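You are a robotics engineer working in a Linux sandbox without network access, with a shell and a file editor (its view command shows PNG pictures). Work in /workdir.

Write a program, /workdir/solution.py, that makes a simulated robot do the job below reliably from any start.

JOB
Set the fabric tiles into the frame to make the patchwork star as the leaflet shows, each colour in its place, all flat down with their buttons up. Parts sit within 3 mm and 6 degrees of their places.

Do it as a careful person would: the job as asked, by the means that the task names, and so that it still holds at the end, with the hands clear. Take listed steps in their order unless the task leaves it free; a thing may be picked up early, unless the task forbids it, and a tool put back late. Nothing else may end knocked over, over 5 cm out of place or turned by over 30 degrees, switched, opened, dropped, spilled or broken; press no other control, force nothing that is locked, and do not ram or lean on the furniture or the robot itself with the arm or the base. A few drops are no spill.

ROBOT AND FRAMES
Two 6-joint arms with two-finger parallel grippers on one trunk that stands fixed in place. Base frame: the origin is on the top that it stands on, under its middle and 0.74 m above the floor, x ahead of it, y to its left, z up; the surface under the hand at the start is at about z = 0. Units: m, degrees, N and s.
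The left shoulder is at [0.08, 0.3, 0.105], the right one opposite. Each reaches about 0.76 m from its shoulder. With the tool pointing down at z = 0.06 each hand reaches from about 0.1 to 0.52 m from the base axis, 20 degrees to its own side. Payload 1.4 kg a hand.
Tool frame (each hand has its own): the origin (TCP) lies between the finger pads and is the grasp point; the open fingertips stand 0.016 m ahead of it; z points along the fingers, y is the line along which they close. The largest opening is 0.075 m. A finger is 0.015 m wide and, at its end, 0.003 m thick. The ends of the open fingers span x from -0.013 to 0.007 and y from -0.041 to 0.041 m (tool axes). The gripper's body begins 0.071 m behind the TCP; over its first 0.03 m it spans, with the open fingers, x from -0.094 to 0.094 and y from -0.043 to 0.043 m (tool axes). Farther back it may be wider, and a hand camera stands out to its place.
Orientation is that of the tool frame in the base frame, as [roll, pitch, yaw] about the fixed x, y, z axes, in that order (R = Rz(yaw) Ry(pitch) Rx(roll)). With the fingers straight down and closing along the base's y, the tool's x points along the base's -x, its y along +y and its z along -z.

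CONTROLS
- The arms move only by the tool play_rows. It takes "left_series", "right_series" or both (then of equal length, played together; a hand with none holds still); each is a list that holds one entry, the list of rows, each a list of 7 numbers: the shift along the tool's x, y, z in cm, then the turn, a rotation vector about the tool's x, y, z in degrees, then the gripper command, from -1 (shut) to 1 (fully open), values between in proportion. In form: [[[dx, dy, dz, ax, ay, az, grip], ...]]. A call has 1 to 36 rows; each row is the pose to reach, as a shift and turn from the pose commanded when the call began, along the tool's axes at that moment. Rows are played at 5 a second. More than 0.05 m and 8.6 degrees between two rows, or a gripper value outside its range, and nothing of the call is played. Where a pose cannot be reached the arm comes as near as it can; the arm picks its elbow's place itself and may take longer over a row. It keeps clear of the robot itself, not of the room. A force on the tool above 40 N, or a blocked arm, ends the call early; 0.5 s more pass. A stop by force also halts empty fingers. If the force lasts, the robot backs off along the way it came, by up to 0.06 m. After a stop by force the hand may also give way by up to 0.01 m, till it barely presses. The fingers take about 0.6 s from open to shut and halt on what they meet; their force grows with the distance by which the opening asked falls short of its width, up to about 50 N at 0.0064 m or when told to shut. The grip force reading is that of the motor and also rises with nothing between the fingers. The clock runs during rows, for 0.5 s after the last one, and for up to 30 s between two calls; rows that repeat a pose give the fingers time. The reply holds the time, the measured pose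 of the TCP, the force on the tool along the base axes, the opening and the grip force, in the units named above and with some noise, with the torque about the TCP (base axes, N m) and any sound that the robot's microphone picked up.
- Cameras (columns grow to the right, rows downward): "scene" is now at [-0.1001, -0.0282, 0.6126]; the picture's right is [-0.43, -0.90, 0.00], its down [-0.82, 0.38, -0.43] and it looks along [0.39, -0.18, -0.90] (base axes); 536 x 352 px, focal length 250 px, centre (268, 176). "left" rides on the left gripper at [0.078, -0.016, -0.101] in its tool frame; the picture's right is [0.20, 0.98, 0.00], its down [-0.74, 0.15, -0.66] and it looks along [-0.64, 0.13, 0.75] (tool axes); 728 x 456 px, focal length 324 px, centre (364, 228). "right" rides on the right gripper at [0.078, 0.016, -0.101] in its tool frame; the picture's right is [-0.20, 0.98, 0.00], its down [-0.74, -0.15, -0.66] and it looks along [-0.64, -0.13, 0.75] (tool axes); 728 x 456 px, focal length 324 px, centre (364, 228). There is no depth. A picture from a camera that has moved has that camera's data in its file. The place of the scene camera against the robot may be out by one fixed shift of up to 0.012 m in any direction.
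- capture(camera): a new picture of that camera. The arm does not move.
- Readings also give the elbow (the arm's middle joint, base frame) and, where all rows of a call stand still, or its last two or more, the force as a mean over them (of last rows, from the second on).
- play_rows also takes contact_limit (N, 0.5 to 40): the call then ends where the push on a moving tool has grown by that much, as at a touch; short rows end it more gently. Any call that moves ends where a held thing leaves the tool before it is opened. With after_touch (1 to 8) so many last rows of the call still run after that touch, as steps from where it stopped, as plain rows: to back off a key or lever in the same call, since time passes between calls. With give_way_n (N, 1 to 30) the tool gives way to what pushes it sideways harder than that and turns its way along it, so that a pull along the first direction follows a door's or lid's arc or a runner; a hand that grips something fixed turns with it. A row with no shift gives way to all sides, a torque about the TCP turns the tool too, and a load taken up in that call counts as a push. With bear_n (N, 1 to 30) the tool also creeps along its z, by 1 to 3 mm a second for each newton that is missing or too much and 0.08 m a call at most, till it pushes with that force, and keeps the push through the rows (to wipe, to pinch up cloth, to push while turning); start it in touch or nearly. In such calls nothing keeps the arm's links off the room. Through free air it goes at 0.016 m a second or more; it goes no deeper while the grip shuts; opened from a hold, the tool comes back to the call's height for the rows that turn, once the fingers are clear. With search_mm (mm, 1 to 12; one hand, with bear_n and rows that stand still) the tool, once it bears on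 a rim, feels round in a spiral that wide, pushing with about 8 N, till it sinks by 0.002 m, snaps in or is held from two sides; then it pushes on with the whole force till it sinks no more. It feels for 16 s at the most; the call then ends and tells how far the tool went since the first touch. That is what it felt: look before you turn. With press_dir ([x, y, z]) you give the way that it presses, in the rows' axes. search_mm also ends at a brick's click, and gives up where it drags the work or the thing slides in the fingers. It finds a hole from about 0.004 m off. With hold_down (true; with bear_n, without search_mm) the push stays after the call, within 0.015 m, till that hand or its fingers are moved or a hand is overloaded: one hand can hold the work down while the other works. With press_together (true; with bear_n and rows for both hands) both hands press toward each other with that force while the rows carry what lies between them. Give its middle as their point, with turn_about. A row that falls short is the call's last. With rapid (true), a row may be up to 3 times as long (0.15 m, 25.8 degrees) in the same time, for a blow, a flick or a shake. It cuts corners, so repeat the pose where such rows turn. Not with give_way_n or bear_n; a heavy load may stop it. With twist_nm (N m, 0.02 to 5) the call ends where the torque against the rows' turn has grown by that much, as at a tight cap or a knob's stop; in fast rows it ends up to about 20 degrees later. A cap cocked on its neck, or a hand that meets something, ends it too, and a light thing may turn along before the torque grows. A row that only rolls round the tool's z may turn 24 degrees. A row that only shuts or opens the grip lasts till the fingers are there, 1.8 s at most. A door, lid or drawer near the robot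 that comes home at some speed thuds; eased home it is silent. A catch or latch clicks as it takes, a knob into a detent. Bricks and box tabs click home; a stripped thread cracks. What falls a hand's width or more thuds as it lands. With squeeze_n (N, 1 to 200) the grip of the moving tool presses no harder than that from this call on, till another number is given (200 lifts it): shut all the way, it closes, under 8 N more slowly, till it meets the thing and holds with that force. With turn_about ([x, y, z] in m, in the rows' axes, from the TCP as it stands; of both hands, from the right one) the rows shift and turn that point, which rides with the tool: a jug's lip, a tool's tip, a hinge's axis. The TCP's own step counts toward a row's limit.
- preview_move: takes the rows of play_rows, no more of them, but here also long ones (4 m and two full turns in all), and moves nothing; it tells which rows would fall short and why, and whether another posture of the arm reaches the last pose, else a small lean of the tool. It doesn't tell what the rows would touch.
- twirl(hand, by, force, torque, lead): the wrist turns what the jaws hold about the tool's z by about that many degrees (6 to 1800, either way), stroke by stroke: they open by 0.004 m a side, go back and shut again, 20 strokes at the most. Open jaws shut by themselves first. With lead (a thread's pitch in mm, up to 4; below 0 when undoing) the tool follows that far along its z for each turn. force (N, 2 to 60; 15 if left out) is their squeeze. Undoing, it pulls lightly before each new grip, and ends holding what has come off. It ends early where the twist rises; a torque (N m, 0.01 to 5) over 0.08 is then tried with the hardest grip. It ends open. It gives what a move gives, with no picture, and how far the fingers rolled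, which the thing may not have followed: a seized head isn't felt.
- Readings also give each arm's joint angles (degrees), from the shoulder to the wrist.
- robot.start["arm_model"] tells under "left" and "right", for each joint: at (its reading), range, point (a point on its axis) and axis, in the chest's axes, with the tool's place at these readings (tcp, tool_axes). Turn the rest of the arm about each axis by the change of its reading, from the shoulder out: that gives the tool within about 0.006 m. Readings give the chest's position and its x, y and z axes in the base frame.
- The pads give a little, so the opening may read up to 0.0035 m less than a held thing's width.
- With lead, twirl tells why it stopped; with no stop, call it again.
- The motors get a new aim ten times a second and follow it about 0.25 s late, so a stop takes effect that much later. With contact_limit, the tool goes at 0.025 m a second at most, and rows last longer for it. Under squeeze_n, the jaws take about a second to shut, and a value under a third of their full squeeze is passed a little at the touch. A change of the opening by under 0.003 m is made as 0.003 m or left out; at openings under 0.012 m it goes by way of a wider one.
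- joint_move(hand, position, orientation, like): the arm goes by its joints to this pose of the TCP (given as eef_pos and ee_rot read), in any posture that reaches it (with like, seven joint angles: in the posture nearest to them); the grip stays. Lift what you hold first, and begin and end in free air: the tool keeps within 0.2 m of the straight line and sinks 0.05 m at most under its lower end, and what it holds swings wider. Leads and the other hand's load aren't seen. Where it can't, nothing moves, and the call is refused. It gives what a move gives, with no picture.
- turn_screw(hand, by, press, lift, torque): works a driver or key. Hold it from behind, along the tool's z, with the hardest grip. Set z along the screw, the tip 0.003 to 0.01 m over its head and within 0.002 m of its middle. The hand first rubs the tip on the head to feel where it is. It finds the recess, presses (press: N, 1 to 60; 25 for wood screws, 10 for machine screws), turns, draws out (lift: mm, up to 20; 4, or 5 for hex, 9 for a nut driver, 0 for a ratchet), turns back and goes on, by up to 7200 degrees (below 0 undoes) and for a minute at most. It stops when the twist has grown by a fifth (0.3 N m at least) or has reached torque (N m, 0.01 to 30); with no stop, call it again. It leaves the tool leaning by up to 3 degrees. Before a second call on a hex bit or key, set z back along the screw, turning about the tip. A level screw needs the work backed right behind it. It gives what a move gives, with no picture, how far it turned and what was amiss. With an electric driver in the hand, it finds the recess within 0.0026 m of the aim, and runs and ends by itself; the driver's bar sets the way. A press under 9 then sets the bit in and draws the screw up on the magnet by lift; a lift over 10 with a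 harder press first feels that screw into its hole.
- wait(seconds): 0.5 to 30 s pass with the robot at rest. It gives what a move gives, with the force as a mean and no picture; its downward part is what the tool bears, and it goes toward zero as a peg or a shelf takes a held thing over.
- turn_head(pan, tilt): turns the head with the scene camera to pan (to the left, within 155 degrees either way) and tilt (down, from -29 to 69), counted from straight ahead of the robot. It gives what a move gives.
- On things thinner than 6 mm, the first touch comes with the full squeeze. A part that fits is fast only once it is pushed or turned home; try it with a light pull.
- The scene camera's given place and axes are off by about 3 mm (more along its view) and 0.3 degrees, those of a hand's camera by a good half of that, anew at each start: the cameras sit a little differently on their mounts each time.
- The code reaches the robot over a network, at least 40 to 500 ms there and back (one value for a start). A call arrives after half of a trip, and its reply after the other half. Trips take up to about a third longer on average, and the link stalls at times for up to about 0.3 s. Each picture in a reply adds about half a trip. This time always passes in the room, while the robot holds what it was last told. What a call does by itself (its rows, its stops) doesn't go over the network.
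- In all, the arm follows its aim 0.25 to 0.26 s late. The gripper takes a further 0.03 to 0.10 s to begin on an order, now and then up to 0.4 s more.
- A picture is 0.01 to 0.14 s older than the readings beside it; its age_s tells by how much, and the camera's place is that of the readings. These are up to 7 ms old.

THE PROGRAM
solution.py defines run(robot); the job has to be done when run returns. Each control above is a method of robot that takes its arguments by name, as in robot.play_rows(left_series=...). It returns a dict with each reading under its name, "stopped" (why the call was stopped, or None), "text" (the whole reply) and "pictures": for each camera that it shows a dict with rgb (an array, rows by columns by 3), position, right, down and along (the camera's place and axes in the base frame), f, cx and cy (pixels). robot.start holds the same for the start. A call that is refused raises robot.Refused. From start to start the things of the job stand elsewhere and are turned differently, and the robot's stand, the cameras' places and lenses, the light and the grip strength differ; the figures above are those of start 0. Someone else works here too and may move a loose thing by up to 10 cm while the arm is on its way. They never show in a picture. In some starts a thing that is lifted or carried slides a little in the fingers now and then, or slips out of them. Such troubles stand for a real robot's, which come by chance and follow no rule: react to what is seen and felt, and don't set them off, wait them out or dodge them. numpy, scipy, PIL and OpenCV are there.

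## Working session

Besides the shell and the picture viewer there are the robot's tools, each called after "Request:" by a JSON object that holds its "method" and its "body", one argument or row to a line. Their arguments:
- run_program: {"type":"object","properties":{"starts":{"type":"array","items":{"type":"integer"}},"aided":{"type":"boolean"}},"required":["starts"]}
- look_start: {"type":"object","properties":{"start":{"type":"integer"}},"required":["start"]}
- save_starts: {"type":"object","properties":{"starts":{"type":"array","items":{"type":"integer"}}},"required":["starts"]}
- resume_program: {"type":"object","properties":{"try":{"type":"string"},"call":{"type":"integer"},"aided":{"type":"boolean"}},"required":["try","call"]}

Start 0 reads:
clock: 0.0
left_eef_pos: [0.3974, 0.294, 0.1141]
left_ee_rot: [-179.5, -0.9, -179.7]
left_wrist_force: [0.0, -0.6, -0.2]
left_torque: [-0.04, 0.03, 0.01]
left_finger_gap: 0.075
left_grip_force: 0.1
left_joint angles: [0.6, 25.3, 0.0, 76.2, 79.4, 89.4, 0.9]
left_elbow: [0.1928, 0.2988, 0.3439]
right_eef_pos: [0.3979, -0.2944, 0.1217]
right_ee_rot: [179.4, -1.2, 179.8]
right_wrist_force: [-0.6, 0.1, -0.2]
right_torque: [0.02, -0.03, 0.01]
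right_finger_gap: 0.075
right_grip_force: 0.1
right_joint angles: [0.6, 25.9, 0.0, 73.7, 81.6, 89.4, 0.7]
right_elbow: [0.1952, -0.2991, 0.342]
chest position: [0.0001, 0.0001, 0.1052]
chest axes: [[1.0, 0.0, 0.0], [0.0, 1.0, 0.0], [0.0, 0.0, 1.0]]
head pan, tilt: [-25.2, 64.7]
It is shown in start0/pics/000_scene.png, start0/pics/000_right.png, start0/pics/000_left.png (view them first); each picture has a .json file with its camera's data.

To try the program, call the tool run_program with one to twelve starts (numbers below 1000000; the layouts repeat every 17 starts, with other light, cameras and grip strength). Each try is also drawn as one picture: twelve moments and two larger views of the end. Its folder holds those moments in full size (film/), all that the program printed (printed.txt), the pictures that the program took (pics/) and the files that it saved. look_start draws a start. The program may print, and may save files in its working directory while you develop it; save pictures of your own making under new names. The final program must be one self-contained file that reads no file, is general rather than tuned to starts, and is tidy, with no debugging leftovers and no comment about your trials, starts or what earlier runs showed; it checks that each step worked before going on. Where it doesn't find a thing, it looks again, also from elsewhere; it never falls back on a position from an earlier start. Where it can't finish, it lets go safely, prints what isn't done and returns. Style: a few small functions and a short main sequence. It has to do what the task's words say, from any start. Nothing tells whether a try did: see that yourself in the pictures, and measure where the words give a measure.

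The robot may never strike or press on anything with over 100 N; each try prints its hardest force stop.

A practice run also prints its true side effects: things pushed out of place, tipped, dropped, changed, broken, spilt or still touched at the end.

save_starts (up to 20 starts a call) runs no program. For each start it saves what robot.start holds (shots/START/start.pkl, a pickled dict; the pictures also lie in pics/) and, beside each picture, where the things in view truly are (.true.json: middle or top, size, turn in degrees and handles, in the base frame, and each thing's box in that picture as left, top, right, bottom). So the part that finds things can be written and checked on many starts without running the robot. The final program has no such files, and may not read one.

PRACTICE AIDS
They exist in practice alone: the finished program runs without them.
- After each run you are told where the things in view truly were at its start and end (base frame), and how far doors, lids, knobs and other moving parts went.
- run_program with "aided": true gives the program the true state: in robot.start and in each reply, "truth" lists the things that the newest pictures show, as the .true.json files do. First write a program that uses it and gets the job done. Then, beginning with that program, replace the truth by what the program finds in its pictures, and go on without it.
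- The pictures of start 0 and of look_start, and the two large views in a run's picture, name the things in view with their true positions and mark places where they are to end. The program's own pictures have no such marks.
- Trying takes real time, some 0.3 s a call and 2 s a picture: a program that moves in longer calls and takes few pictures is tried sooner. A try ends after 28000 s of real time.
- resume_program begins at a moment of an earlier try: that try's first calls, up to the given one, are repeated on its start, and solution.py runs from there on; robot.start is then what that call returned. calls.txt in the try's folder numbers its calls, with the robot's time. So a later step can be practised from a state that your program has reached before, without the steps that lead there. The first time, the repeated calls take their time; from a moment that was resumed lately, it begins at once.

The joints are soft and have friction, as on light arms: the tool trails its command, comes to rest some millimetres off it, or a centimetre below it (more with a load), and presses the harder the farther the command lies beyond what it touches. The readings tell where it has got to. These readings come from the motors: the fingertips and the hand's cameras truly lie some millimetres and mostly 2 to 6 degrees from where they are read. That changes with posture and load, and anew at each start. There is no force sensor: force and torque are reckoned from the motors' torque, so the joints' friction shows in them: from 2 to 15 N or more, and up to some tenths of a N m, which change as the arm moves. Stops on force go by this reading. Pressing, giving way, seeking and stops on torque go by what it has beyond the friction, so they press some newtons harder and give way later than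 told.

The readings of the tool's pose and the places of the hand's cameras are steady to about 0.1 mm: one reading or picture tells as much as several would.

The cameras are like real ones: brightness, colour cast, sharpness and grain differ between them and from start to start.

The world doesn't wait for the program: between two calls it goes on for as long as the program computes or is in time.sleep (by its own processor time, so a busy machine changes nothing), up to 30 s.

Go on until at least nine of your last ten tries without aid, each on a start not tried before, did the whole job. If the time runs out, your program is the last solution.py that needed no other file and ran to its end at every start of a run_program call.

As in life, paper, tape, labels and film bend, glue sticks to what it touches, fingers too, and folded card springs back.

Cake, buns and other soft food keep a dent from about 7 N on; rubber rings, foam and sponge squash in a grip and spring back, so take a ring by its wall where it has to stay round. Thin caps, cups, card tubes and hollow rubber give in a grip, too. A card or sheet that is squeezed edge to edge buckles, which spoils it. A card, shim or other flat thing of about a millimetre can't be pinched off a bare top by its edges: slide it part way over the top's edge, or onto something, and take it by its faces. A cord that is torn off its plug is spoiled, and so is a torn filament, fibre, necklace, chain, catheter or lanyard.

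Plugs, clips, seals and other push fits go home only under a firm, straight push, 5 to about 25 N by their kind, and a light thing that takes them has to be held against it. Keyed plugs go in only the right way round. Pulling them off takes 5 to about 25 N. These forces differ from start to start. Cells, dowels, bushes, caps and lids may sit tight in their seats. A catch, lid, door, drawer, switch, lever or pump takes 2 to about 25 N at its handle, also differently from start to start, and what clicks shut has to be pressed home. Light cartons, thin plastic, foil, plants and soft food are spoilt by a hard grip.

```bash
cd /workdir && ls -laR . | head -50 && cat start0/pics/*.json
```

```text
.:
total 16
drwxr-xr-x  4 agent agent 4096 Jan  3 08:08 .
drwxr-xr-x 22 root  root  4096 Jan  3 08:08 ..
drwxr-xr-x  2 agent agent 4096 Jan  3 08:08 pics
drwxr-xr-x  3 agent agent 4096 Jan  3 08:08 start0

./pics:
total 8
drwxr-xr-x 2 agent agent 4096 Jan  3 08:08 .
drwxr-xr-x 4 agent agent 4096 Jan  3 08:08 ..

./start0:
total 12
drwxr-xr-x 3 agent agent 4096 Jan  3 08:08 .
drwxr-xr-x 4 agent agent 4096 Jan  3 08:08 ..
drwxr-xr-x 2 agent agent 4096 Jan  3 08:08 pics

./start0/pics:
total 1172
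drwxr-xr-x 2 agent agent   4096 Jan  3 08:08 .
drwxr-xr-x 3 agent agent   4096 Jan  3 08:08 ..
-rw-r--r-- 1 agent agent    198 Jan  1  1970 000_left.json
-rw-r--r-- 1 agent agent 391982 Jan  1  1970 000_left.png
-rw-r--r-- 1 agent agent    200 Jan  1  1970 000_right.json
-rw-r--r-- 1 agent agent 434455 Jan  1  1970 000_right.png
-rw-r--r-- 1 agent agent    199 Jan  1  1970 000_scene.json
-rw-r--r-- 1 agent agent 346364 Jan  1  1970 000_scene.png
{"position": [0.3222, 0.2776, 0.2153], "right": [-0.2069, 0.9783, -0.0067], "down": [0.7485, 0.1627, 0.6429], "along": [0.6301, 0.128, -0.7659], "f": 323.9, "cx": 364.0, "cy": 228.0, "age_s": 0.055}{"position": [0.3223, -0.2782, 0.2242], "right": [0.2071, 0.9783, 0.0052], "down": [0.7528, -0.1627, 0.6379], "along": [0.6249, -0.1282, -0.7701], "f": 323.9, "cx": 364.0, "cy": 228.0, "age_s": 0.031}{"position": [-0.1001, -0.0282, 0.6126], "right": [-0.4256, -0.9049, 0.0], "down": [-0.8179, 0.3846, -0.428], "along": [0.3873, -0.1821, -0.9038], "f": 250.2, "cx": 268.0, "cy": 176.0, "age_s": 0.05}
```

View /workdir/start0/pics/000_scene.png

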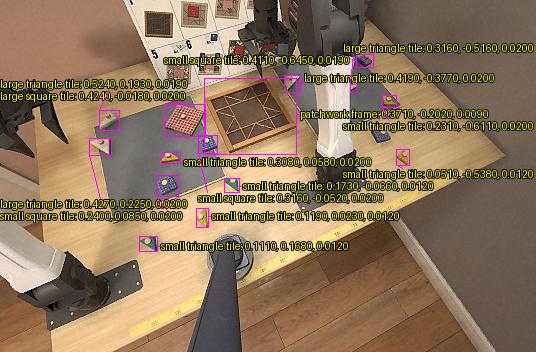

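View /workdir/start0/pics/000_right.png

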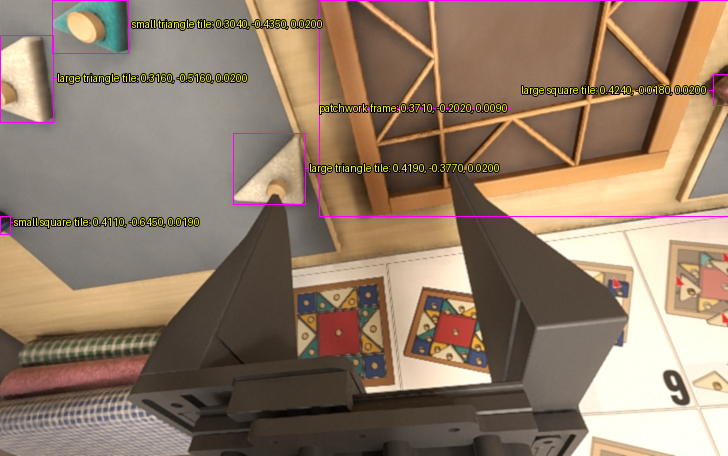

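View /workdir/start0/pics/000_left.png

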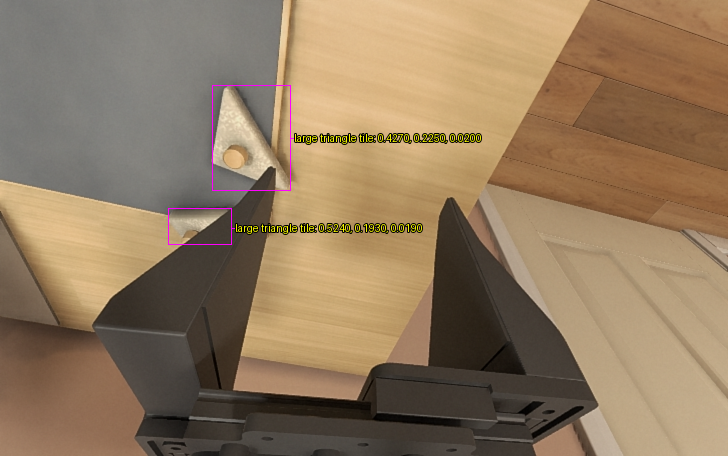

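Request:
{"method": "save_starts", "body": {
  "starts": [0,1,2,3,4,5,6,7,8,9,10,11,12,13,14,15,16,17,18,19]
}}

```text
shots/0: start.pkl, pics/000_scene.true.json, pics/000_right.true.json, pics/000_left.true.json
shots/1: start.pkl, pics/000_scene.true.json, pics/000_right.true.json, pics/000_left.true.json
shots/2: start.pkl, pics/000_scene.true.json, pics/000_right.true.json, pics/000_left.true.json
shots/3: start.pkl, pics/000_scene.true.json, pics/000_right.true.json, pics/000_left.true.json
shots/4: start.pkl, pics/000_scene.true.json, pics/000_right.true.json, pics/000_left.true.json
shots/5: start.pkl, pics/000_scene.true.json, pics/000_right.true.json, pics/000_left.true.json
shots/6: start.pkl, pics/000_scene.true.json, pics/000_right.true.json, pics/000_left.true.json
shots/7: start.pkl, pics/000_scene.true.json, pics/000_right.true.json, pics/000_left.true.json
shots/8: start.pkl, pics/000_scene.true.json, pics/000_right.true.json, pics/000_left.true.json
shots/9: start.pkl, pics/000_scene.true.json, pics/000_right.true.json, pics/000_left.true.json
shots/10: start.pkl, pics/000_scene.true.json, pics/000_right.true.json, pics/000_left.true.json
shots/11: start.pkl, pics/000_scene.true.json, pics/000_right.true.json, pics/000_left.true.json
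shots/12: start.pkl, pics/000_scene.true.json, pics/000_right.true.json, pics/000_left.true.json
shots/13: start.pkl, pics/000_scene.true.json, pics/000_right.true.json, pics/000_left.true.json
shots/14: start.pkl, pics/000_scene.true.json, pics/000_right.true.json, pics/000_left.true.json
shots/15: start.pkl, pics/000_scene.true.json, pics/000_right.true.json, pics/000_left.true.json
shots/16: start.pkl, pics/000_scene.true.json, pics/000_right.true.json, pics/000_left.true.json
shots/17: start.pkl, pics/000_scene.true.json, pics/000_right.true.json, pics/000_left.true.json
shots/18: start.pkl, pics/000_scene.true.json, pics/000_right.true.json, pics/000_left.true.json
shots/19: start.pkl, pics/000_scene.true.json, pics/000_right.true.json, pics/000_left.true.json
```

Request:
{"method": "look_start", "body": {
  "start": 1
}}

```text
clock: 0.0
left_eef_pos: [0.1864, 0.63, 0.1099]
left_ee_rot: [179.7, -0.5, -179.1]
left_wrist_force: [-1.0, 0.1, -0.2]
left_torque: [-0.03, 0.02, -0.02]
left_finger_gap: 0.0751
left_grip_force: 0.1
left_joint angles: [-62.5, 22.3, 0.0, 81.4, 76.4, 90.6, -61.6]
left_elbow: [0.1151, 0.4062, 0.349]
right_eef_pos: [0.3977, -0.2947, 0.1219]
right_ee_rot: [179.4, -1.2, 179.6]
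right_wrist_force: [0.4, 0.1, -0.4]
right_torque: [0.0, -0.02, 0.0]
right_finger_gap: 0.0751
right_grip_force: 0.0
right_joint angles: [0.5, 25.8, 0.0, 73.7, 81.6, 89.4, 0.9]
right_elbow: [0.195, -0.2989, 0.3429]
chest position: [0.0001, -0.0, 0.1051]
chest axes: [[1.0, 0.0, 0.0], [0.0, 1.0, 0.0], [0.0, 0.0, 1.0]]
head pan, tilt: [11.9, 64.7]
pictures: runs/002_start1/pics/000_scene.png, runs/002_start1/pics/000_right.png, runs/002_start1/pics/000_left.png
```

```bash
cd /workdir && ls -R shots/0 && cat shots/0/pics/000_scene.true.json; echo; python3 -c "
import pickle
d=pickle.load(open('shots/0/start.pkl','rb'))
for k,v in d.items():
    if k=='pictures':
        for c,p in v.items(): print(c,{a:(b if a!='rgb' else (b.shape,b.dtype)) for a,b in p.items()})
    else: print(k,repr(v))
"; nproc; free -g; python3 -V; pip list 2>/dev/null
```

```text
shots/0:
pics
start.pkl

shots/0/pics:
000_left.json
000_left.png
000_left.true.json
000_right.json
000_right.png
000_right.true.json
000_scene.json
000_scene.png
000_scene.true.json
{"time_s": 0.0, "things": [{"name": "patchwork frame", "centre": [0.371, -0.202, 0.009], "size": [0.21, 0.21, 0.018], "yaw": 90.0, "tilt": 0, "foot_top_z": [0.0, 0.018], "box": [204, 78, 296, 154]}, {"name": "large square tile", "centre": [0.424, -0.018, 0.02], "size": [0.088, 0.088, 0.024], "yaw": -43.0, "tilt": 0, "foot_top_z": [0.008, 0.032], "box": [164, 104, 205, 136]}, {"name": "large triangle tile", "centre": [0.524, 0.193, 0.019], "size": [0.055, 0.055, 0.024], "yaw": 20.0, "tilt": 13, "foot_top_z": [-0.001, 0.038], "box": [99, 110, 119, 130]}, {"name": "small triangle tile", "centre": [0.111, 0.168, 0.012], "size": [0.036, 0.036, 0.024], "yaw": 82.0, "tilt": 0, "foot_top_z": [0.0, 0.024], "box": [139, 236, 157, 251]}, {"name": "small triangle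 tile", "centre": [0.308, 0.058, 0.02], "size": [0.036, 0.036, 0.024], "yaw": 121.0, "tilt": 0, "foot_top_z": [0.008, 0.032], "box": [161, 152, 180, 163]}, {"name": "small square tile", "centre": [0.316, -0.052, 0.02], "size": [0.042, 0.042, 0.024], "yaw": -91.0, "tilt": 0, "foot_top_z": [0.008, 0.032], "box": [198, 135, 217, 153]}, {"name": "large triangle tile", "centre": [0.427, 0.225, 0.02], "size": [0.055, 0.055, 0.024], "yaw": 80.0, "tilt": 0, "foot_top_z": [0.008, 0.032], "box": [89, 138, 111, 155]}, {"name": "small triangle tile", "centre": [0.173, -0.066, 0.012], "size": [0.036, 0.036, 0.024], "yaw": 73.0, "tilt": 0, "foot_top_z": [0.0, 0.024], "box": [224, 178, 239, 192]}, {"name": "small triangle tile", "centre": [0.119, 0.023, 0.012], "size": [0.036, 0.036, 0.024], "yaw": -150.0, "tilt": 0, "foot_top_z": [0.0, 0.024], "box": [196, 208, 208, 227]}, {"name": "small square tile", "centre": [0.24, 0.085, 0.02], "size": [0.042, 0.042, 0.024], "yaw": -85.0, "tilt": 0, "foot_top_z": [0.008, 0.032], "box": [156, 175, 178, 196]}, {"name": "large triangle tile", "centre": [0.419, -0.377, 0.02], "size": [0.055, 0.055, 0.024], "yaw": 164.0, "tilt": 0, "foot_top_z": [0.008, 0.032], "box": [284, 75, 300, 92]}, {"name": "small triangle tile", "centre": [0.304, -0.435, 0.02], "size": [0.036, 0.036, 0.024], "yaw": 145.0, "tilt": 0, "foot_top_z": [0.008, 0.032]}, {"name": "small triangle tile", "centre": [0.231, -0.611, 0.02], "size": [0.036, 0.036, 0.024], "yaw": -120.0, "tilt": 0, "foot_top_z": [0.008, 0.032], "box": [382, 95, 396, 107]}, {"name": "small square tile", "centre": [0.411, -0.645, 0.019], "size": [0.042, 0.042, 0.024], "yaw": -163.0, "tilt": 14, "foot_top_z": [0.001, 0.037], "box": [356, 54, 373, 67]}, {"name": "large triangle tile", "centre": [0.316, -0.516, 0.02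], "size": [0.055, 0.055, 0.024], "yaw": 143.0, "tilt": 0, "foot_top_z": [0.008, 0.032], "box": [350, 84, 357, 92]}, {"name": "small triangle tile", "centre": [0.051, -0.538, 0.012], "size": [0.036, 0.036, 0.024], "yaw": -161.0, "tilt": 0, "foot_top_z": [0.0, 0.024], "box": [396, 149, 409, 165]}]}
stopped None
text 'clock: 0.0\nleft_eef_pos: [0.3974, 0.294, 0.1141]\nleft_ee_rot: [-179.5, -0.9, -179.7]\nleft_wrist_force: [0.0, -0.6, -0.2]\nleft_torque: [-0.04, 0.03, 0.01]\nleft_finger_gap: 0.075\nleft_grip_force: 0.1\nleft_joint angles: [0.6, 25.3, 0.0, 76.2, 79.4, 89.4, 0.9]\nleft_elbow: [0.1928, 0.2988, 0.3439]\nright_eef_pos: [0.3979, -0.2944, 0.1217]\nright_ee_rot: [179.4, -1.2, 179.8]\nright_wrist_force: [-0.6, 0.1, -0.2]\nright_torque: [0.02, -0.03, 0.01]\nright_finger_gap: 0.075\nright_grip_force: 0.1\nright_joint angles: [0.6, 25.9, 0.0, 73.7, 81.6, 89.4, 0.7]\nright_elbow: [0.1952, -0.2991, 0.342]\nchest position: [0.0001, 0.0001, 0.1052]\nchest axes: [[1.0, 0.0, 0.0], [0.0, 1.0, 0.0], [0.0, 0.0, 1.0]]\nhead pan, tilt: [-25.2, 64.7]'
clock 0.0
left_eef_pos [0.3974, 0.294, 0.1141]
left_ee_rot [-179.5, -0.9, -179.7]
left_wrist_force [0.0, -0.6, -0.2]
left_torque [-0.04, 0.03, 0.01]
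left_finger_gap 0.075
left_grip_force 0.1
left_joint angles [0.6, 25.3, 0.0, 76.2, 79.4, 89.4, 0.9]
left_elbow [0.1928, 0.2988, 0.3439]
right_eef_pos [0.3979, -0.2944, 0.1217]
right_ee_rot [179.4, -1.2, 179.8]
right_wrist_force [-0.6, 0.1, -0.2]
right_torque [0.02, -0.03, 0.01]
right_finger_gap 0.075
right_grip_force 0.1
right_joint angles [0.6, 25.9, 0.0, 73.7, 81.6, 89.4, 0.7]
right_elbow [0.1952, -0.2991, 0.342]
chest position [0.0001, 0.0001, 0.1052]
chest axes [[1.0, 0.0, 0.0], [0.0, 1.0, 0.0], [0.0, 0.0, 1.0]]
head pan, tilt [-25.2, 64.7]
scene {'position': array([-0.1001, -0.0282,  0.6126]), 'right': array([-0.4256, -0.9049,  0.    ]), 'down': array([-0.8179,  0.3846, -0.428 ]), 'along': array([ 0.3873, -0.1821, -0.9038]), 'f': 250.2, 'cx': 268.0, 'cy': 176.0, 'age_s': 0.05, 'rgb': ((352, 536, 3), dtype('uint8'))}
right {'position': array([ 0.3223, -0.2782,  0.2242]), 'right': array([0.2071, 0.9783, 0.0052]), 'down': array([ 0.7528, -0.1627,  0.6379]), 'along': array([ 0.6249, -0.1282, -0.7701]), 'f': 323.9, 'cx': 364.0, 'cy': 228.0, 'age_s': 0.031, 'rgb': ((456, 728, 3), dtype('uint8'))}
left {'position': array([0.3222, 0.2776, 0.2153]), 'right': array([-0.2069,  0.9783, -0.0067]), 'down': array([0.7485, 0.1627, 0.6429]), 'along': array([ 0.6301,  0.128 , -0.7659]), 'f': 323.9, 'cx': 364.0, 'cy': 228.0, 'age_s': 0.055, 'rgb': ((456, 728, 3), dtype('uint8'))}
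arm_model {'left': {'at': [0.59, 25.28, 0.0, 76.22, 79.35, 89.45, 0.89], 'range': [[-148.0, 173.0], [-88.0, 118.0], [0.0, 0.0], [2.0, 175.0], [-88.0, 88.0], [2.0, 178.0], [-118.0, 118.0]], 'point': [[0.06, 0.3, -0.0409], [0.08, 0.2998, 0.0], [0.08, 0.2998, 0.0], [0.1927, 0.2986, 0.2387], [0.4448, 0.296, 0.2487], [0.4832, 0.2956, 0.1741], [0.4431, 0.2957, 0.1394]], 'axis': [[0.0, 0.0, -1.0], [0.0104, 0.9999, 0.0], [0.0, 0.0, 0.0], [0.0104, 0.9999, 0.0], [0.0104, 0.9999, 0.0], [0.9998, -0.0104, -0.0149], [0.015, 0.0095, 0.9998]], 'slides': [False, False, False, False, False, False, False], 'tcp': [0.3972, 0.2942, 0.0091], 'tool_axes': [[-0.9999, -0.0051, 0.015], [-0.0052, 0.9999, -0.0094], [-0.015, -0.0095, -0.9998]]}, 'right': {'at': [0.57, 25.93, 0.0, 73.69, 81.62, 89.38, 0.74], 'range': [[-148.0, 173.0], [-88.0, 118.0], [0.0, 0.0], [2.0, 175.0], [-88.0, 88.0], [2.0, 178.0], [-118.0, 118.0]], 'point': [[0.06, -0.3, -0.0409], [0.08, -0.2998, 0.0], [0.08, -0.2998, 0.0], [0.1954, -0.2986, 0.2375], [0.447, -0.2961, 0.2557], [0.4849, -0.2958, 0.1808], [0.4446, -0.2958, 0.1464]], 'axis': [[0.0, 0.0, 1.0], [-0.0099, 1.0, 0.0], [0.0, 0.0, 0.0], [-0.0099, 1.0, 0.0], [-0.0099, 1.0, 0.0], [-0.9997, -0.0099, 0.0216], [-0.0217, 0.0107, -0.9997]], 'slides': [False, False, False, False, False, False, False], 'tcp': [0.3978, -0.2943, 0.0164], 'tool_axes': [[-0.9998, 0.0031, 0.0217], [0.0033, 0.9999, 0.0106], [-0.0217, 0.0107, -0.9997]]}}
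2
               total        used        free      shared  buff/cache   available
Mem:               3           0           3           0           0           3
Swap:              0           0           0
Python 3.13.15
```

View /workdir/runs/002_start1/pics/000_scene.png

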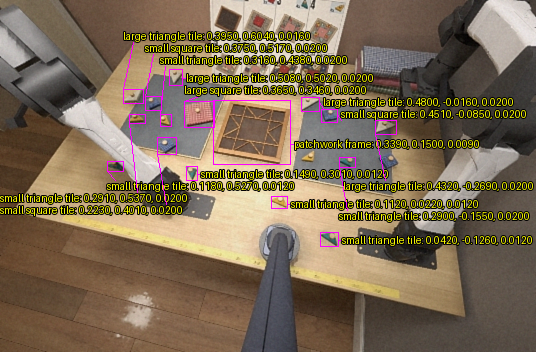

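```bash
cd /workdir && python3 -c "
import json,glob
for s in range(20):
    th={}
    for c in ['scene','left','right']:
        for t in json.load(open(f'shots/{s}/pics/000_{c}.true.json'))['things']:
            th[(t['name'],tuple(t['centre']))]=t
    print('start',s,len(th))
    for k,t in sorted(th.items()):
        print('   ',t['name'],t['centre'],t['yaw'],t['tilt'],{a:b for a,b in t.items() if a not in ('name','centre','yaw','tilt','box','size','foot_top_z')} or '', t['size'] if 'frame' in t['name'] or 'large sq' in t['name'] else '')
" | head -120; python3 -c "
import cv2,scipy,numpy,PIL;print(cv2.__version__,scipy.__version__,numpy.__version__)"; python3 -c "import torch"; python3 -c "import sklearn"; python3 -c "import matplotlib"; python3 -c "import mujoco"; which gcc g++ cc
```

```text
start 0 16
    large square tile [0.424, -0.018, 0.02] -43.0 0  [0.088, 0.088, 0.024]
    large triangle tile [0.316, -0.516, 0.02] 143.0 0  
    large triangle tile [0.419, -0.377, 0.02] 164.0 0  
    large triangle tile [0.427, 0.225, 0.02] 80.0 0  
    large triangle tile [0.524, 0.193, 0.019] 20.0 13  
    patchwork frame [0.371, -0.202, 0.009] 90.0 0  [0.21, 0.21, 0.018]
    small square tile [0.24, 0.085, 0.02] -85.0 0  
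    small square tile [0.316, -0.052, 0.02] -91.0 0  
    small square tile [0.411, -0.645, 0.019] -163.0 14  
    small triangle tile [0.051, -0.538, 0.012] -161.0 0  
    small triangle tile [0.111, 0.168, 0.012] 82.0 0  
    small triangle tile [0.119, 0.023, 0.012] -150.0 0  
    small triangle tile [0.173, -0.066, 0.012] 73.0 0  
    small triangle tile [0.231, -0.611, 0.02] -120.0 0  
    small triangle tile [0.304, -0.435, 0.02] 145.0 0  
    small triangle tile [0.308, 0.058, 0.02] 121.0 0  
start 1 16
    large square tile [0.365, 0.346, 0.02] -154.0 0  [0.088, 0.088, 0.024]
    large triangle tile [0.395, 0.604, 0.016] 7.0 11  
    large triangle tile [0.432, -0.269, 0.02] 169.0 0  
    large triangle tile [0.48, -0.016, 0.02] -177.0 0  
    large triangle tile [0.508, 0.502, 0.02] 81.0 0  
    patchwork frame [0.339, 0.15, 0.009] -89.0 0  [0.21, 0.21, 0.018]
    small square tile [0.223, 0.401, 0.02] -124.0 0  
    small square tile [0.375, 0.517, 0.02] -133.0 0  
    small square tile [0.451, -0.085, 0.02] 114.0 0  
    small triangle tile [0.042, -0.126, 0.012] 112.0 0  
    small triangle tile [0.112, 0.022, 0.012] 123.0 0  
    small triangle tile [0.118, 0.527, 0.012] 129.0 0  
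    small triangle tile [0.149, 0.301, 0.012] 88.0 0  
    small triangle tile [0.29, -0.155, 0.02] -19.0 0  
    small triangle tile [0.291, 0.537, 0.02] 153.0 0  
    small triangle tile [0.316, 0.438, 0.02] -96.0 0  
start 2 16
    large square tile [0.445, 0.01, 0.02] -84.0 0  [0.088, 0.088, 0.024]
    large triangle tile [0.389, 0.201, 0.02] -170.0 0  
    large triangle tile [0.45, -0.538, 0.02] -164.0 0  
    large triangle tile [0.453, -0.397, 0.02] -30.0 0  
    large triangle tile [0.499, 0.12, 0.02] -17.0 0  
    patchwork frame [0.296, -0.204, 0.009] -93.0 0  [0.21, 0.21, 0.018]
    small square tile [0.117, 0.06, 0.012] -113.0 0  
    small square tile [0.344, -0.037, 0.02] -168.0 0  
    small square tile [0.35, -0.476, 0.02] 31.0 0  
    small triangle tile [0.085, -0.526, 0.012] -157.0 0  
    small triangle tile [0.162, 0.216, 0.012] 103.0 0  
    small triangle tile [0.167, -0.479, 0.012] -175.0 0  
    small triangle tile [0.209, -0.01, 0.02] 39.0 0  
    small triangle tile [0.243, 0.076, 0.02] 21.0 0  
    small triangle tile [0.317, -0.597, 0.02] -90.0 0  
    small triangle tile [0.317, 0.194, 0.02] -83.0 0  
start 3 16
    large square tile [0.445, 0.31, 0.02] -84.0 0  [0.088, 0.088, 0.024]
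    large triangle tile [0.427, 0.49, 0.02] -13.0 0  
    large triangle tile [0.429, -0.085, 0.02] -53.0 0  
    large triangle tile [0.474, -0.339, 0.022] 73.0 19  
    large triangle tile [0.515, 0.447, 0.022] 173.0 23  
    patchwork frame [0.323, 0.1, 0.009] 82.0 0  [0.21, 0.21, 0.018]
    small square tile [0.216, 0.365, 0.02] -81.0 0  
    small square tile [0.321, 0.322, 0.02] -77.0 0  
    small square tile [0.348, -0.162, 0.02] 67.0 0  
    small triangle tile [0.091, 0.456, 0.012] -112.0 0  
    small triangle tile [0.158, 0.224, 0.012] 135.0 0  
    small triangle tile [0.184, -0.25, 0.015] 99.0 16  
    small triangle tile [0.258, 0.516, 0.02] 110.0 0  
    small triangle tile [0.298, 0.436, 0.02] 37.0 0  
    small triangle tile [0.317, -0.297, 0.02] -90.0 0  
    small triangle tile [0.317, -0.086, 0.02] -84.0 0  
start 4 16
    large square tile [0.415, 0.198, 0.02] 162.0 0  [0.088, 0.088, 0.024]
    large triangle tile [0.358, -0.397, 0.02] 20.0 0  
    large triangle tile [0.409, 0.363, 0.02] 91.0 0  
    large triangle tile [0.481, -0.207, 0.02] -170.0 0  
    large triangle tile [0.499, 0.414, 0.02] -139.0 0  
    patchwork frame [0.319, 0.005, 0.009] -85.0 0  [0.21, 0.21, 0.018]
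    small square tile [0.191, 0.252, 0.017] 71.0 13  
    small square tile [0.282, -0.434, 0.02] 177.0 0  
    small square tile [0.325, 0.185, 0.02] -88.0 0  
    small square tile [0.383, -0.246, 0.02] -117.0 0  
    small triangle tile [0.143, -0.206, 0.012] 162.0 0  
    small triangle tile [0.156, -0.312, 0.012] -121.0 0  
    small triangle tile [0.224, 0.168, 0.02] -107.0 0  
    small triangle tile [0.266, 0.317, 0.02] 54.0 0  
    small triangle tile [0.296, -0.321, 0.02] -164.0 0  
    small triangle tile [0.317, 0.394, 0.02] -83.0 0  
start 5 16
    large square tile [0.445, 0.21, 0.02] -84.0 0  [0.088, 0.088, 0.024]
    large triangle tile [0.361, -0.208, 0.02] 159.0 0  
    large triangle tile [0.368, 0.319, 0.02] 167.0 0  
    large triangle tile [0.493, -0.388, 0.02] -179.0 0  
    large triangle tile [0.541, 0.318, 0.014] -32.0 15  
    patchwork frame [0.363, 0.001, 0.009] -3.0 0  [0.21, 0.21, 0.018]
    small square tile [0.148, 0.29, 0.012] -41.0 0  
    small square tile [0.305, -0.445, 0.019] -165.0 14  
    small square tile [0.325, 0.185, 0.02] -88.0 0  
    small triangle tile [0.067, -0.149, 0.012] 81.0 0  
    small triangle tile [0.132, 0.109, 0.012] 123.0 0  
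    small triangle tile [0.245, 0.361, 0.02] -47.0 0  
    small triangle tile [0.278, -0.31, 0.02] -116.0 0  
    small triangle tile [0.283, -0.154, 0.02] 47.0 0  
    small triangle tile [0.298, 0.279, 0.02] 108.0 0  
    small triangle tile [0.317, 0.394, 0.02] -83.0 0  
start 6 16
    large square tile [0.445, 0.01, 0.02] -84.0 0  [0.088, 0.088, 0.024]
    large triangle tile [0.402, 0.109, 0.02] 113.0 0  
    large triangle tile [0.408, -0.39, 0.02] 174.0 0  
    large triangle tile [0.454, -0.664, 0.016] -87.0 10  
    large triangle tile [0.521, 0.197, 0.02] -93.0 0  
    patchwork frame [0.286, -0.219, 0.009] -89.0 0  [0.21, 0.21, 0.018]
    small square tile [0.106, 0.101, 0.012] 150.0 0  
    small square tile [0.341, -0.035, 0.02] -15.0 0  
    small square tile [0.433, -0.551, 0.02] -101.0 0  
    small triangle tile [0.093, -0.075, 0.012] -89.0 0  
    small triangle tile [0.158, 0.193, 0.012] -125.0 0  
    small triangle tile [0.185, -0.408, 0.016] -100.0 16  
    small triangle tile [0.248, -0.54, 0.02] 13.0 0  
    small triangle tile [0.257, -0.039, 0.02] 49.0 0  
    small triangle tile [0.295, -0.412, 0.02] 70.0 0  
    small triangle tile [0.295, 0.118, 0.02] -1.0 0  
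start 7 16
4.12.0 1.16.1 2.3.5Traceback (most recent call last):
  File "<string>", line 10, in <module>
    print('   ',t['name'],t['centre'],t['yaw'],t['tilt'],{a:b for a,b in t.items() if a not in ('name','centre','yaw','tilt','box','size','foot_top_z')} or '', t['size'] if 'frame' in t['name'] or 'large sq' in t['name'] else '')
    ~~~~~^^^^^^^^^^^^^^^^^^^^^^^^^^^^^^^^^^^^^^^^^^^^^^^^^^^^^^^^^^^^^^^^^^^^^^^^^^^^^^^^^^^^^^^^^^^^^^^^^^^^^^^^^^^^^^^^^^^^^^^^^^^^^^^^^^^^^^^^^^^^^^^^^^^^^^^^^^^^^^^^^^^^^^^^^^^^^^^^^^^^^^^^^^^^^^^^^^^^^^^^^^^^^^^^^^^^^^^^^^^^
BrokenPipeError: [Errno 32] Broken pipe
Traceback (most recent call last):
  File "<string>", line 1, in <module>
    import torch
ModuleNotFoundError: No module named 'torch'
Traceback (most recent call last):
  File "<string>", line 1, in <module>
    import sklearn
ModuleNotFoundError: No module named 'sklearn'
Traceback (most recent call last):
  File "<string>", line 1, in <module>
    import matplotlib
ModuleNotFoundError: No module named 'matplotlib'
which: no gcc in (/usr/local/sbin:/usr/local/bin:/usr/sbin:/usr/bin:/sbin:/bin)
which: no g++ in (/usr/local/sbin:/usr/local/bin:/usr/sbin:/usr/bin:/sbin:/bin)
which: no cc in (/usr/local/sbin:/usr/local/bin:/usr/sbin:/usr/bin:/sbin:/bin)
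```

```bash
cd /workdir && mkdir -p v && python3 -c "
import pickle,cv2,numpy as np
ims=[]
for s in range(18):
    d=pickle.load(open(f'shots/{s}/start.pkl','rb'))
    im=d['pictures']['scene']['rgb'][:,:,::-1].copy()
    cv2.putText(im,str(s),(5,25),0,0.8,(0,255,0),2)
    ims.append(im)
    print(s,d['head pan, tilt'],d['left_eef_pos'],d['right_eef_pos'],d['pictures']['scene']['position'],d['pictures']['scene']['f'],d['pictures']['left']['f'],d['pictures']['right']['f'], d['chest position'])
for k in range(2):
    cv2.imwrite(f'v/all{k}.png',np.vstack([np.hstack(ims[k*9+i*3:k*9+i*3+3]) for i in range(3)]))
"
```

```text
0 [-25.2, 64.7] [0.3974, 0.294, 0.1141] [0.3979, -0.2944, 0.1217] [-0.1001 -0.0282  0.6126] 250.2 323.9 323.9 [0.0001, 0.0001, 0.1052]
1 [11.9, 64.7] [0.1864, 0.63, 0.1099] [0.3977, -0.2947, 0.1219] [-0.0952  0.0136  0.6124] 226.0 323.9 323.9 [0.0001, -0.0, 0.1051]
2 [-23.2, 63.1] [0.396, 0.2948, 0.1186] [0.3979, -0.295, 0.1209] [-0.0971 -0.027   0.6144] 247.6 323.9 323.9 [0.0001, 0.0001, 0.1049]
3 [1.1, 63.1] [0.2117, 0.6211, 0.1087] [0.3977, -0.2951, 0.1216] [-0.0916  0.0013  0.6143] 214.7 323.9 323.9 [-0.0001, 0.0, 0.1053]
4 [0.6, 58.7] [0.3977, 0.2942, 0.1145] [0.3974, -0.2949, 0.122] [-0.0857  0.0008  0.6198] 248.7 323.9 323.9 [0.0001, 0.0002, 0.105]
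5 [4.2, 66.3] [0.3984, 0.2944, 0.1135] [0.3975, -0.294, 0.1209] [-0.0963  0.0046  0.6107] 200.7 323.9 323.9 [-0.0, -0.0001, 0.1051]
6 [-21.5, 62.4] [0.3966, 0.2952, 0.1145] [0.1862, -0.6295, 0.1177] [-0.0955 -0.0255  0.6151] 266.2 323.9 323.9 [-0.0, 0.0001, 0.105]
7 [15.1, 54.7] [0.3977, 0.2947, 0.1046] [0.3977, -0.295, 0.1221] [-0.0834  0.0207  0.6252] 204.8 323.9 323.9 [-0.0, -0.0002, 0.1051]
8 [-19.0, 58.2] [0.398, 0.2953, 0.1116] [0.1858, -0.6287, 0.1175] [-0.0891 -0.0244  0.6205] 235.7 323.9 323.9 [-0.0002, 0.0002, 0.1051]
9 [-19.1, 63.4] [0.3975, 0.294, 0.1049] [0.3981, -0.2948, 0.1214] [-0.0957 -0.0223  0.614 ] 266.5 323.9 323.9 [0.0001, -0.0001, 0.105]
10 [13.6, 64.3] [0.2029, 0.5192, 0.1136] [0.3975, -0.2943, 0.1216] [-0.0951  0.0156  0.613 ] 211.8 323.9 323.9 [-0.0001, 0.0001, 0.105]
11 [-27.6, 61.7] [0.3978, 0.2942, 0.1137] [0.3979, -0.2955, 0.1214] [-0.0977 -0.0327  0.616 ] 257.9 323.9 323.9 [0.0001, -0.0001, 0.105]
12 [-20.5, 50.4] [0.3971, 0.2944, 0.1144] [0.1862, -0.6297, 0.1171] [-0.081  -0.0295  0.6314] 231.4 323.9 323.9 [-0.0002, -0.0001, 0.1049]
13 [-0.8, 57.9] [0.397, 0.2948, 0.1137] [0.398, -0.2945, 0.1212] [-0.0847 -0.0011  0.6208] 263.6 323.9 323.9 [0.0, 0.0, 0.1048]
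14 [-18.7, 54.2] [0.398, 0.2942, 0.1138] [0.3977, -0.2942, 0.1213] [-0.0842 -0.0256  0.6259] 278.0 323.9 323.9 [0.0001, 0.0001, 0.105]
15 [-15.3, 64.6] [0.3971, 0.2939, 0.114] [0.3986, -0.2942, 0.1212] [-0.0961 -0.0175  0.6126] 210.1 323.9 323.9 [0.0002, 0.0, 0.1049]
16 [10.5, 62.2] [0.1867, 0.6304, 0.1085] [0.3972, -0.2944, 0.1219] [-0.0915  0.0127  0.6155] 251.3 323.9 323.9 [0.0002, -0.0002, 0.105]
17 [-29.3, 64.7] [0.3969, 0.2942, 0.1141] [0.3979, -0.2944, 0.1213] [-0.1022 -0.0324  0.6125] 209.1 323.9 323.9 [0.0, -0.0, 0.105]
```

View /workdir/v/all0.png

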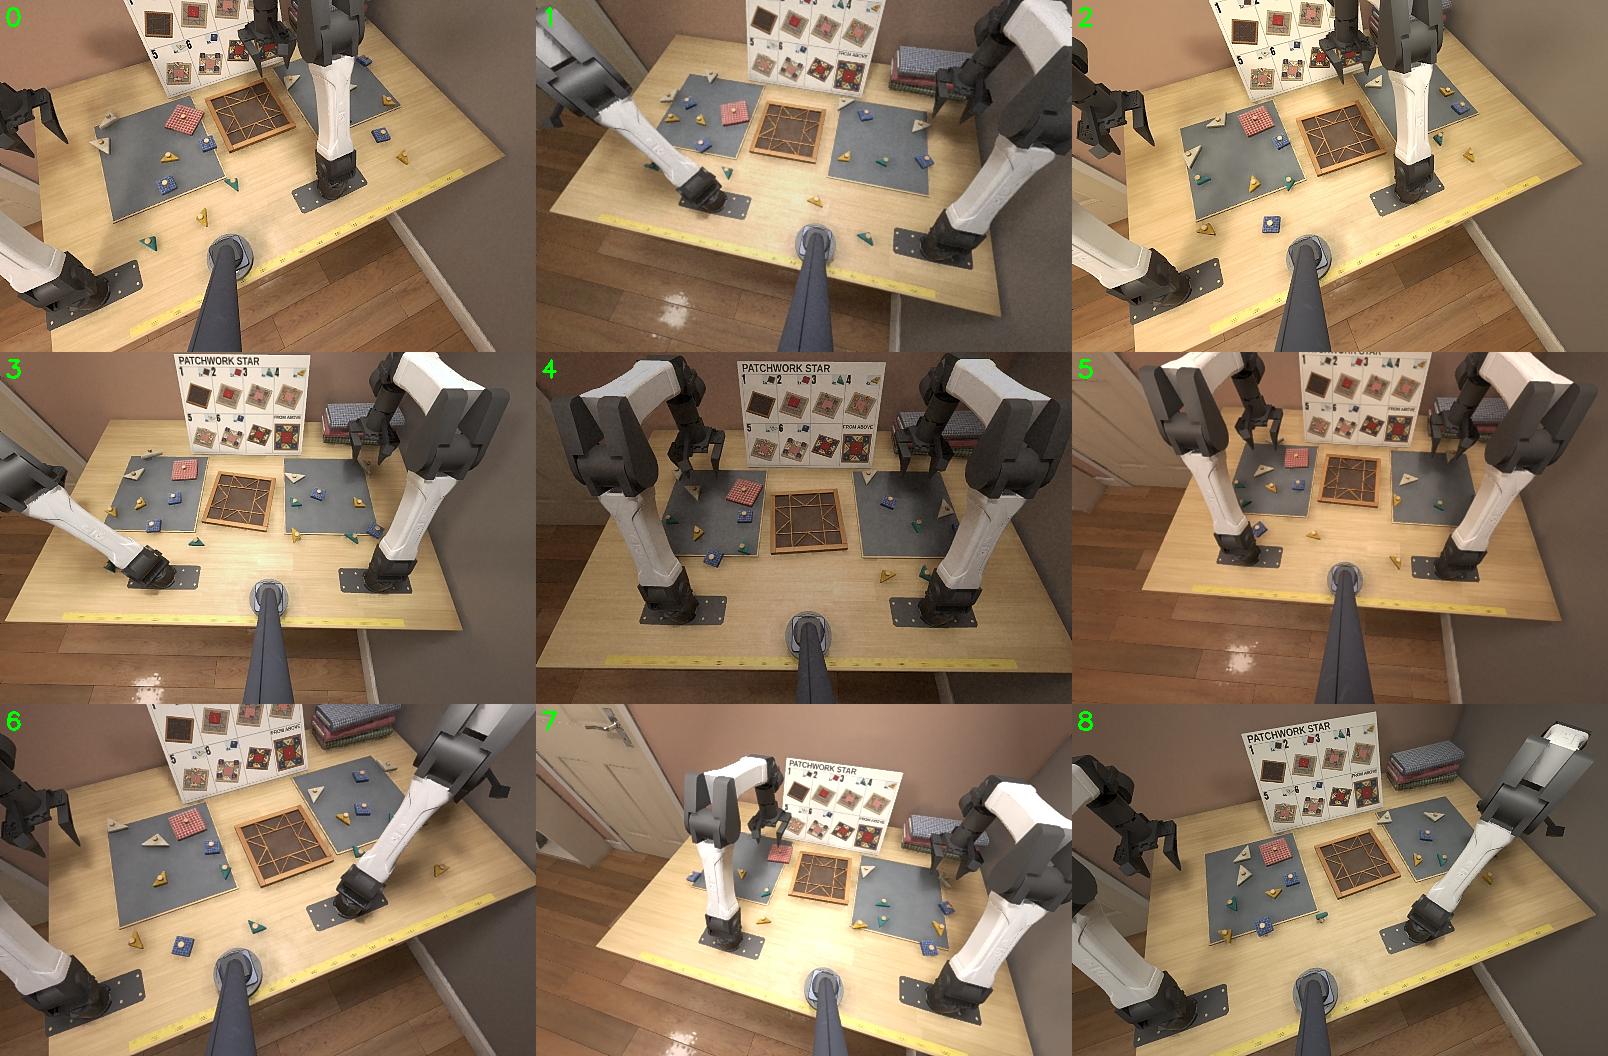

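```bash
cd /workdir && python3 -c "
import json,glob,numpy as np
for s in range(17):
    th={}
    for s2 in (s,s+17):
      if s2>19: continue
      for c in ['scene','left','right']:
        for t in json.load(open(f'shots/{s2}/pics/000_{c}.true.json'))['things']:
            th[(t['name'],tuple(np.round(t['centre'],2)))]=t
    fr=[t for t in th.values() if 'frame' in t['name']][0]
    print(s,len(th),'frame',fr['centre'],fr['yaw'],'tilted',[(t['name'][:7],t['centre'],t['tilt']) for t in th.values() if t['tilt']>0], set(t['name'] for t in th.values() if 'tile' not in t['name']))
    P=np.array([t['centre'] for t in th.values() if 'tile' in t['name']])
    d=np.stack([np.hypot(P[:,0]-.06,P[:,1]-.3),np.hypot(P[:,0]-.06,P[:,1]+.3)],1)
    print('    min d',np.round(np.sort(d.min(1))[:3],3),'max d',np.round(np.sort(d.min(1))[-3:],3),'frame d',np.round([np.hypot(fr['centre'][0]-.06,fr['centre'][1]-y) for y in (.3,-.3)],3))
"
python3 -c "
import pickle,cv2,numpy as np
d=pickle.load(open(f'shots/4/start.pkl','rb'))
im=d['pictures']['scene']['rgb'][:,:,::-1]
cv2.imwrite('v/a.png',cv2.resize(im[0:220,150:400],None,fx=4.5,fy=4.5,interpolation=cv2.INTER_CUBIC))
"
```

```text
0 16 frame [0.371, -0.202, 0.009] 90.0 tilted [('large t', [0.524, 0.193, 0.019], 13), ('small s', [0.411, -0.645, 0.019], 14)] {'patchwork frame'}
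    min d [0.142 0.238 0.26 ] max d [0.46  0.476 0.492] frame d [0.591 0.326]
1 16 frame [0.339, 0.15, 0.009] -89.0 tilted [('large t', [0.395, 0.604, 0.016], 11)] {'patchwork frame'}
    min d [0.089 0.175 0.192] max d [0.452 0.491 0.507] frame d [0.317 0.529]
2 16 frame [0.296, -0.204, 0.009] -93.0 tilted [] {'patchwork frame'}
    min d [0.132 0.209 0.227] max d [0.457 0.474 0.482] frame d [0.557 0.255]
3 16 frame [0.323, 0.1, 0.009] 82.0 tilted [('large t', [0.515, 0.447, 0.022], 23), ('large t', [0.474, -0.339, 0.022], 19), ('small t', [0.184, -0.25, 0.015], 16)] {'patchwork frame'}
    min d [0.124 0.134 0.159] max d [0.416 0.427 0.478] frame d [0.33  0.479]
4 16 frame [0.319, 0.005, 0.009] -85.0 tilted [('small s', [0.191, 0.252, 0.017], 13)] {'patchwork frame'}
    min d [0.097 0.125 0.14 ] max d [0.369 0.431 0.454] frame d [0.393 0.4  ]
5 16 frame [0.363, 0.001, 0.009] -3.0 tilted [('large t', [0.541, 0.318, 0.014], 15), ('small s', [0.305, -0.445, 0.019], 14)] {'patchwork frame'}
    min d [0.089 0.151 0.195] max d [0.395 0.442 0.481] frame d [0.426 0.427]
6 16 frame [0.286, -0.219, 0.009] -89.0 tilted [('small t', [0.185, -0.408, 0.016], 16), ('large t', [0.454, -0.664, 0.016], 10)] {'patchwork frame'}
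    min d [0.145 0.165 0.204] max d [0.472 0.482 0.536] frame d [0.566 0.24 ]
7 16 frame [0.369, 0.084, 0.009] 4.0 tilted [('large t', [0.514, 0.406, 0.022], 18), ('small s', [0.24, 0.544, 0.017], 15), ('small s', [0.346, -0.349, 0.018], 15), ('large t', [0.474, -0.37, 0.011], 22), ('small s', [0.189, -0.281, 0.017], 13)] {'patchwork frame'}
    min d [0.11  0.13  0.192] max d [0.426 0.466 0.481] frame d [0.377 0.493]
8 16 frame [0.327, -0.225, 0.009] -87.0 tilted [('small t', [0.175, -0.07, 0.016], 109), ('small s', [0.201, 0.089, 0.02], 14)] {'patchwork frame'}
    min d [0.182 0.231 0.253] max d [0.449 0.455 0.482] frame d [0.589 0.277]
9 16 frame [0.261, -0.201, 0.009] -100.0 tilted [('large t', [0.524, 0.111, 0.019], 11), ('small s', [0.51, 0.235, 0.019], 14), ('small t', [0.19, 0.172, 0.016], 23)] {'patchwork frame'}
    min d [0.171 0.182 0.241] max d [0.455 0.482 0.501] frame d [0.54  0.224]
10 16 frame [0.27, 0.104, 0.009] 91.0 tilted [('small t', [0.185, 0.452, 0.016], 14), ('small t', [0.195, 0.322, 0.018], 25), ('large t', [0.475, -0.033, 0.017], 13)] {'patchwork frame'}
    min d [0.135 0.137 0.181] max d [0.423 0.471 0.493] frame d [0.287 0.455]
11 16 frame [0.289, -0.203, 0.009] -95.0 tilted [('large t', [0.509, 0.127, 0.022], 14), ('large t', [0.523, -0.484, 0.019], 16), ('small t', [0.186, -0.481, 0.016], 15)] {'patchwork frame'}
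    min d [0.221 0.269 0.276] max d [0.481 0.482 0.498] frame d [0.553 0.249]
12 16 frame [0.271, -0.219, 0.009] 87.0 tilted [('small t', [0.195, 0.204, 0.018], 19), ('small s', [0.194, 0.079, 0.018], 14), ('large t', [0.454, -0.321, 0.017], 8)] {'patchwork frame'}
    min d [0.166 0.228 0.258] max d [0.434 0.483 0.509] frame d [0.56  0.226]
13 16 frame [0.355, -0.018, 0.009] -6.0 tilted [('large t', [0.52, 0.277, 0.019], 16), ('small s', [0.193, 0.333, 0.018], 18), ('small t', [0.178, -0.313, 0.016], 14)] {'patchwork frame'}
    min d [0.119 0.137 0.137] max d [0.378 0.394 0.461] frame d [0.434 0.408]
14 16 frame [0.329, -0.2, 0.009] -90.0 tilted [('small t', [0.201, 0.207, 0.023], 36), ('small s', [0.295, -0.345, 0.019], 14)] {'patchwork frame'}
    min d [0.161 0.169 0.201] max d [0.458 0.466 0.482] frame d [0.568 0.287]
15 16 frame [0.322, -0.213, 0.009] -89.0 tilted [('large t', [0.531, 0.139, 0.018], 10), ('small t', [0.187, -0.484, 0.016], 14)] {'patchwork frame'}
    min d [0.211 0.215 0.224] max d [0.444 0.482 0.498] frame d [0.576 0.276]
16 16 frame [0.343, 0.084, 0.009] -89.0 tilted [] {'patchwork frame'}
    min d [0.137 0.175 0.178] max d [0.4   0.459 0.497] frame d [0.356 0.477]
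```

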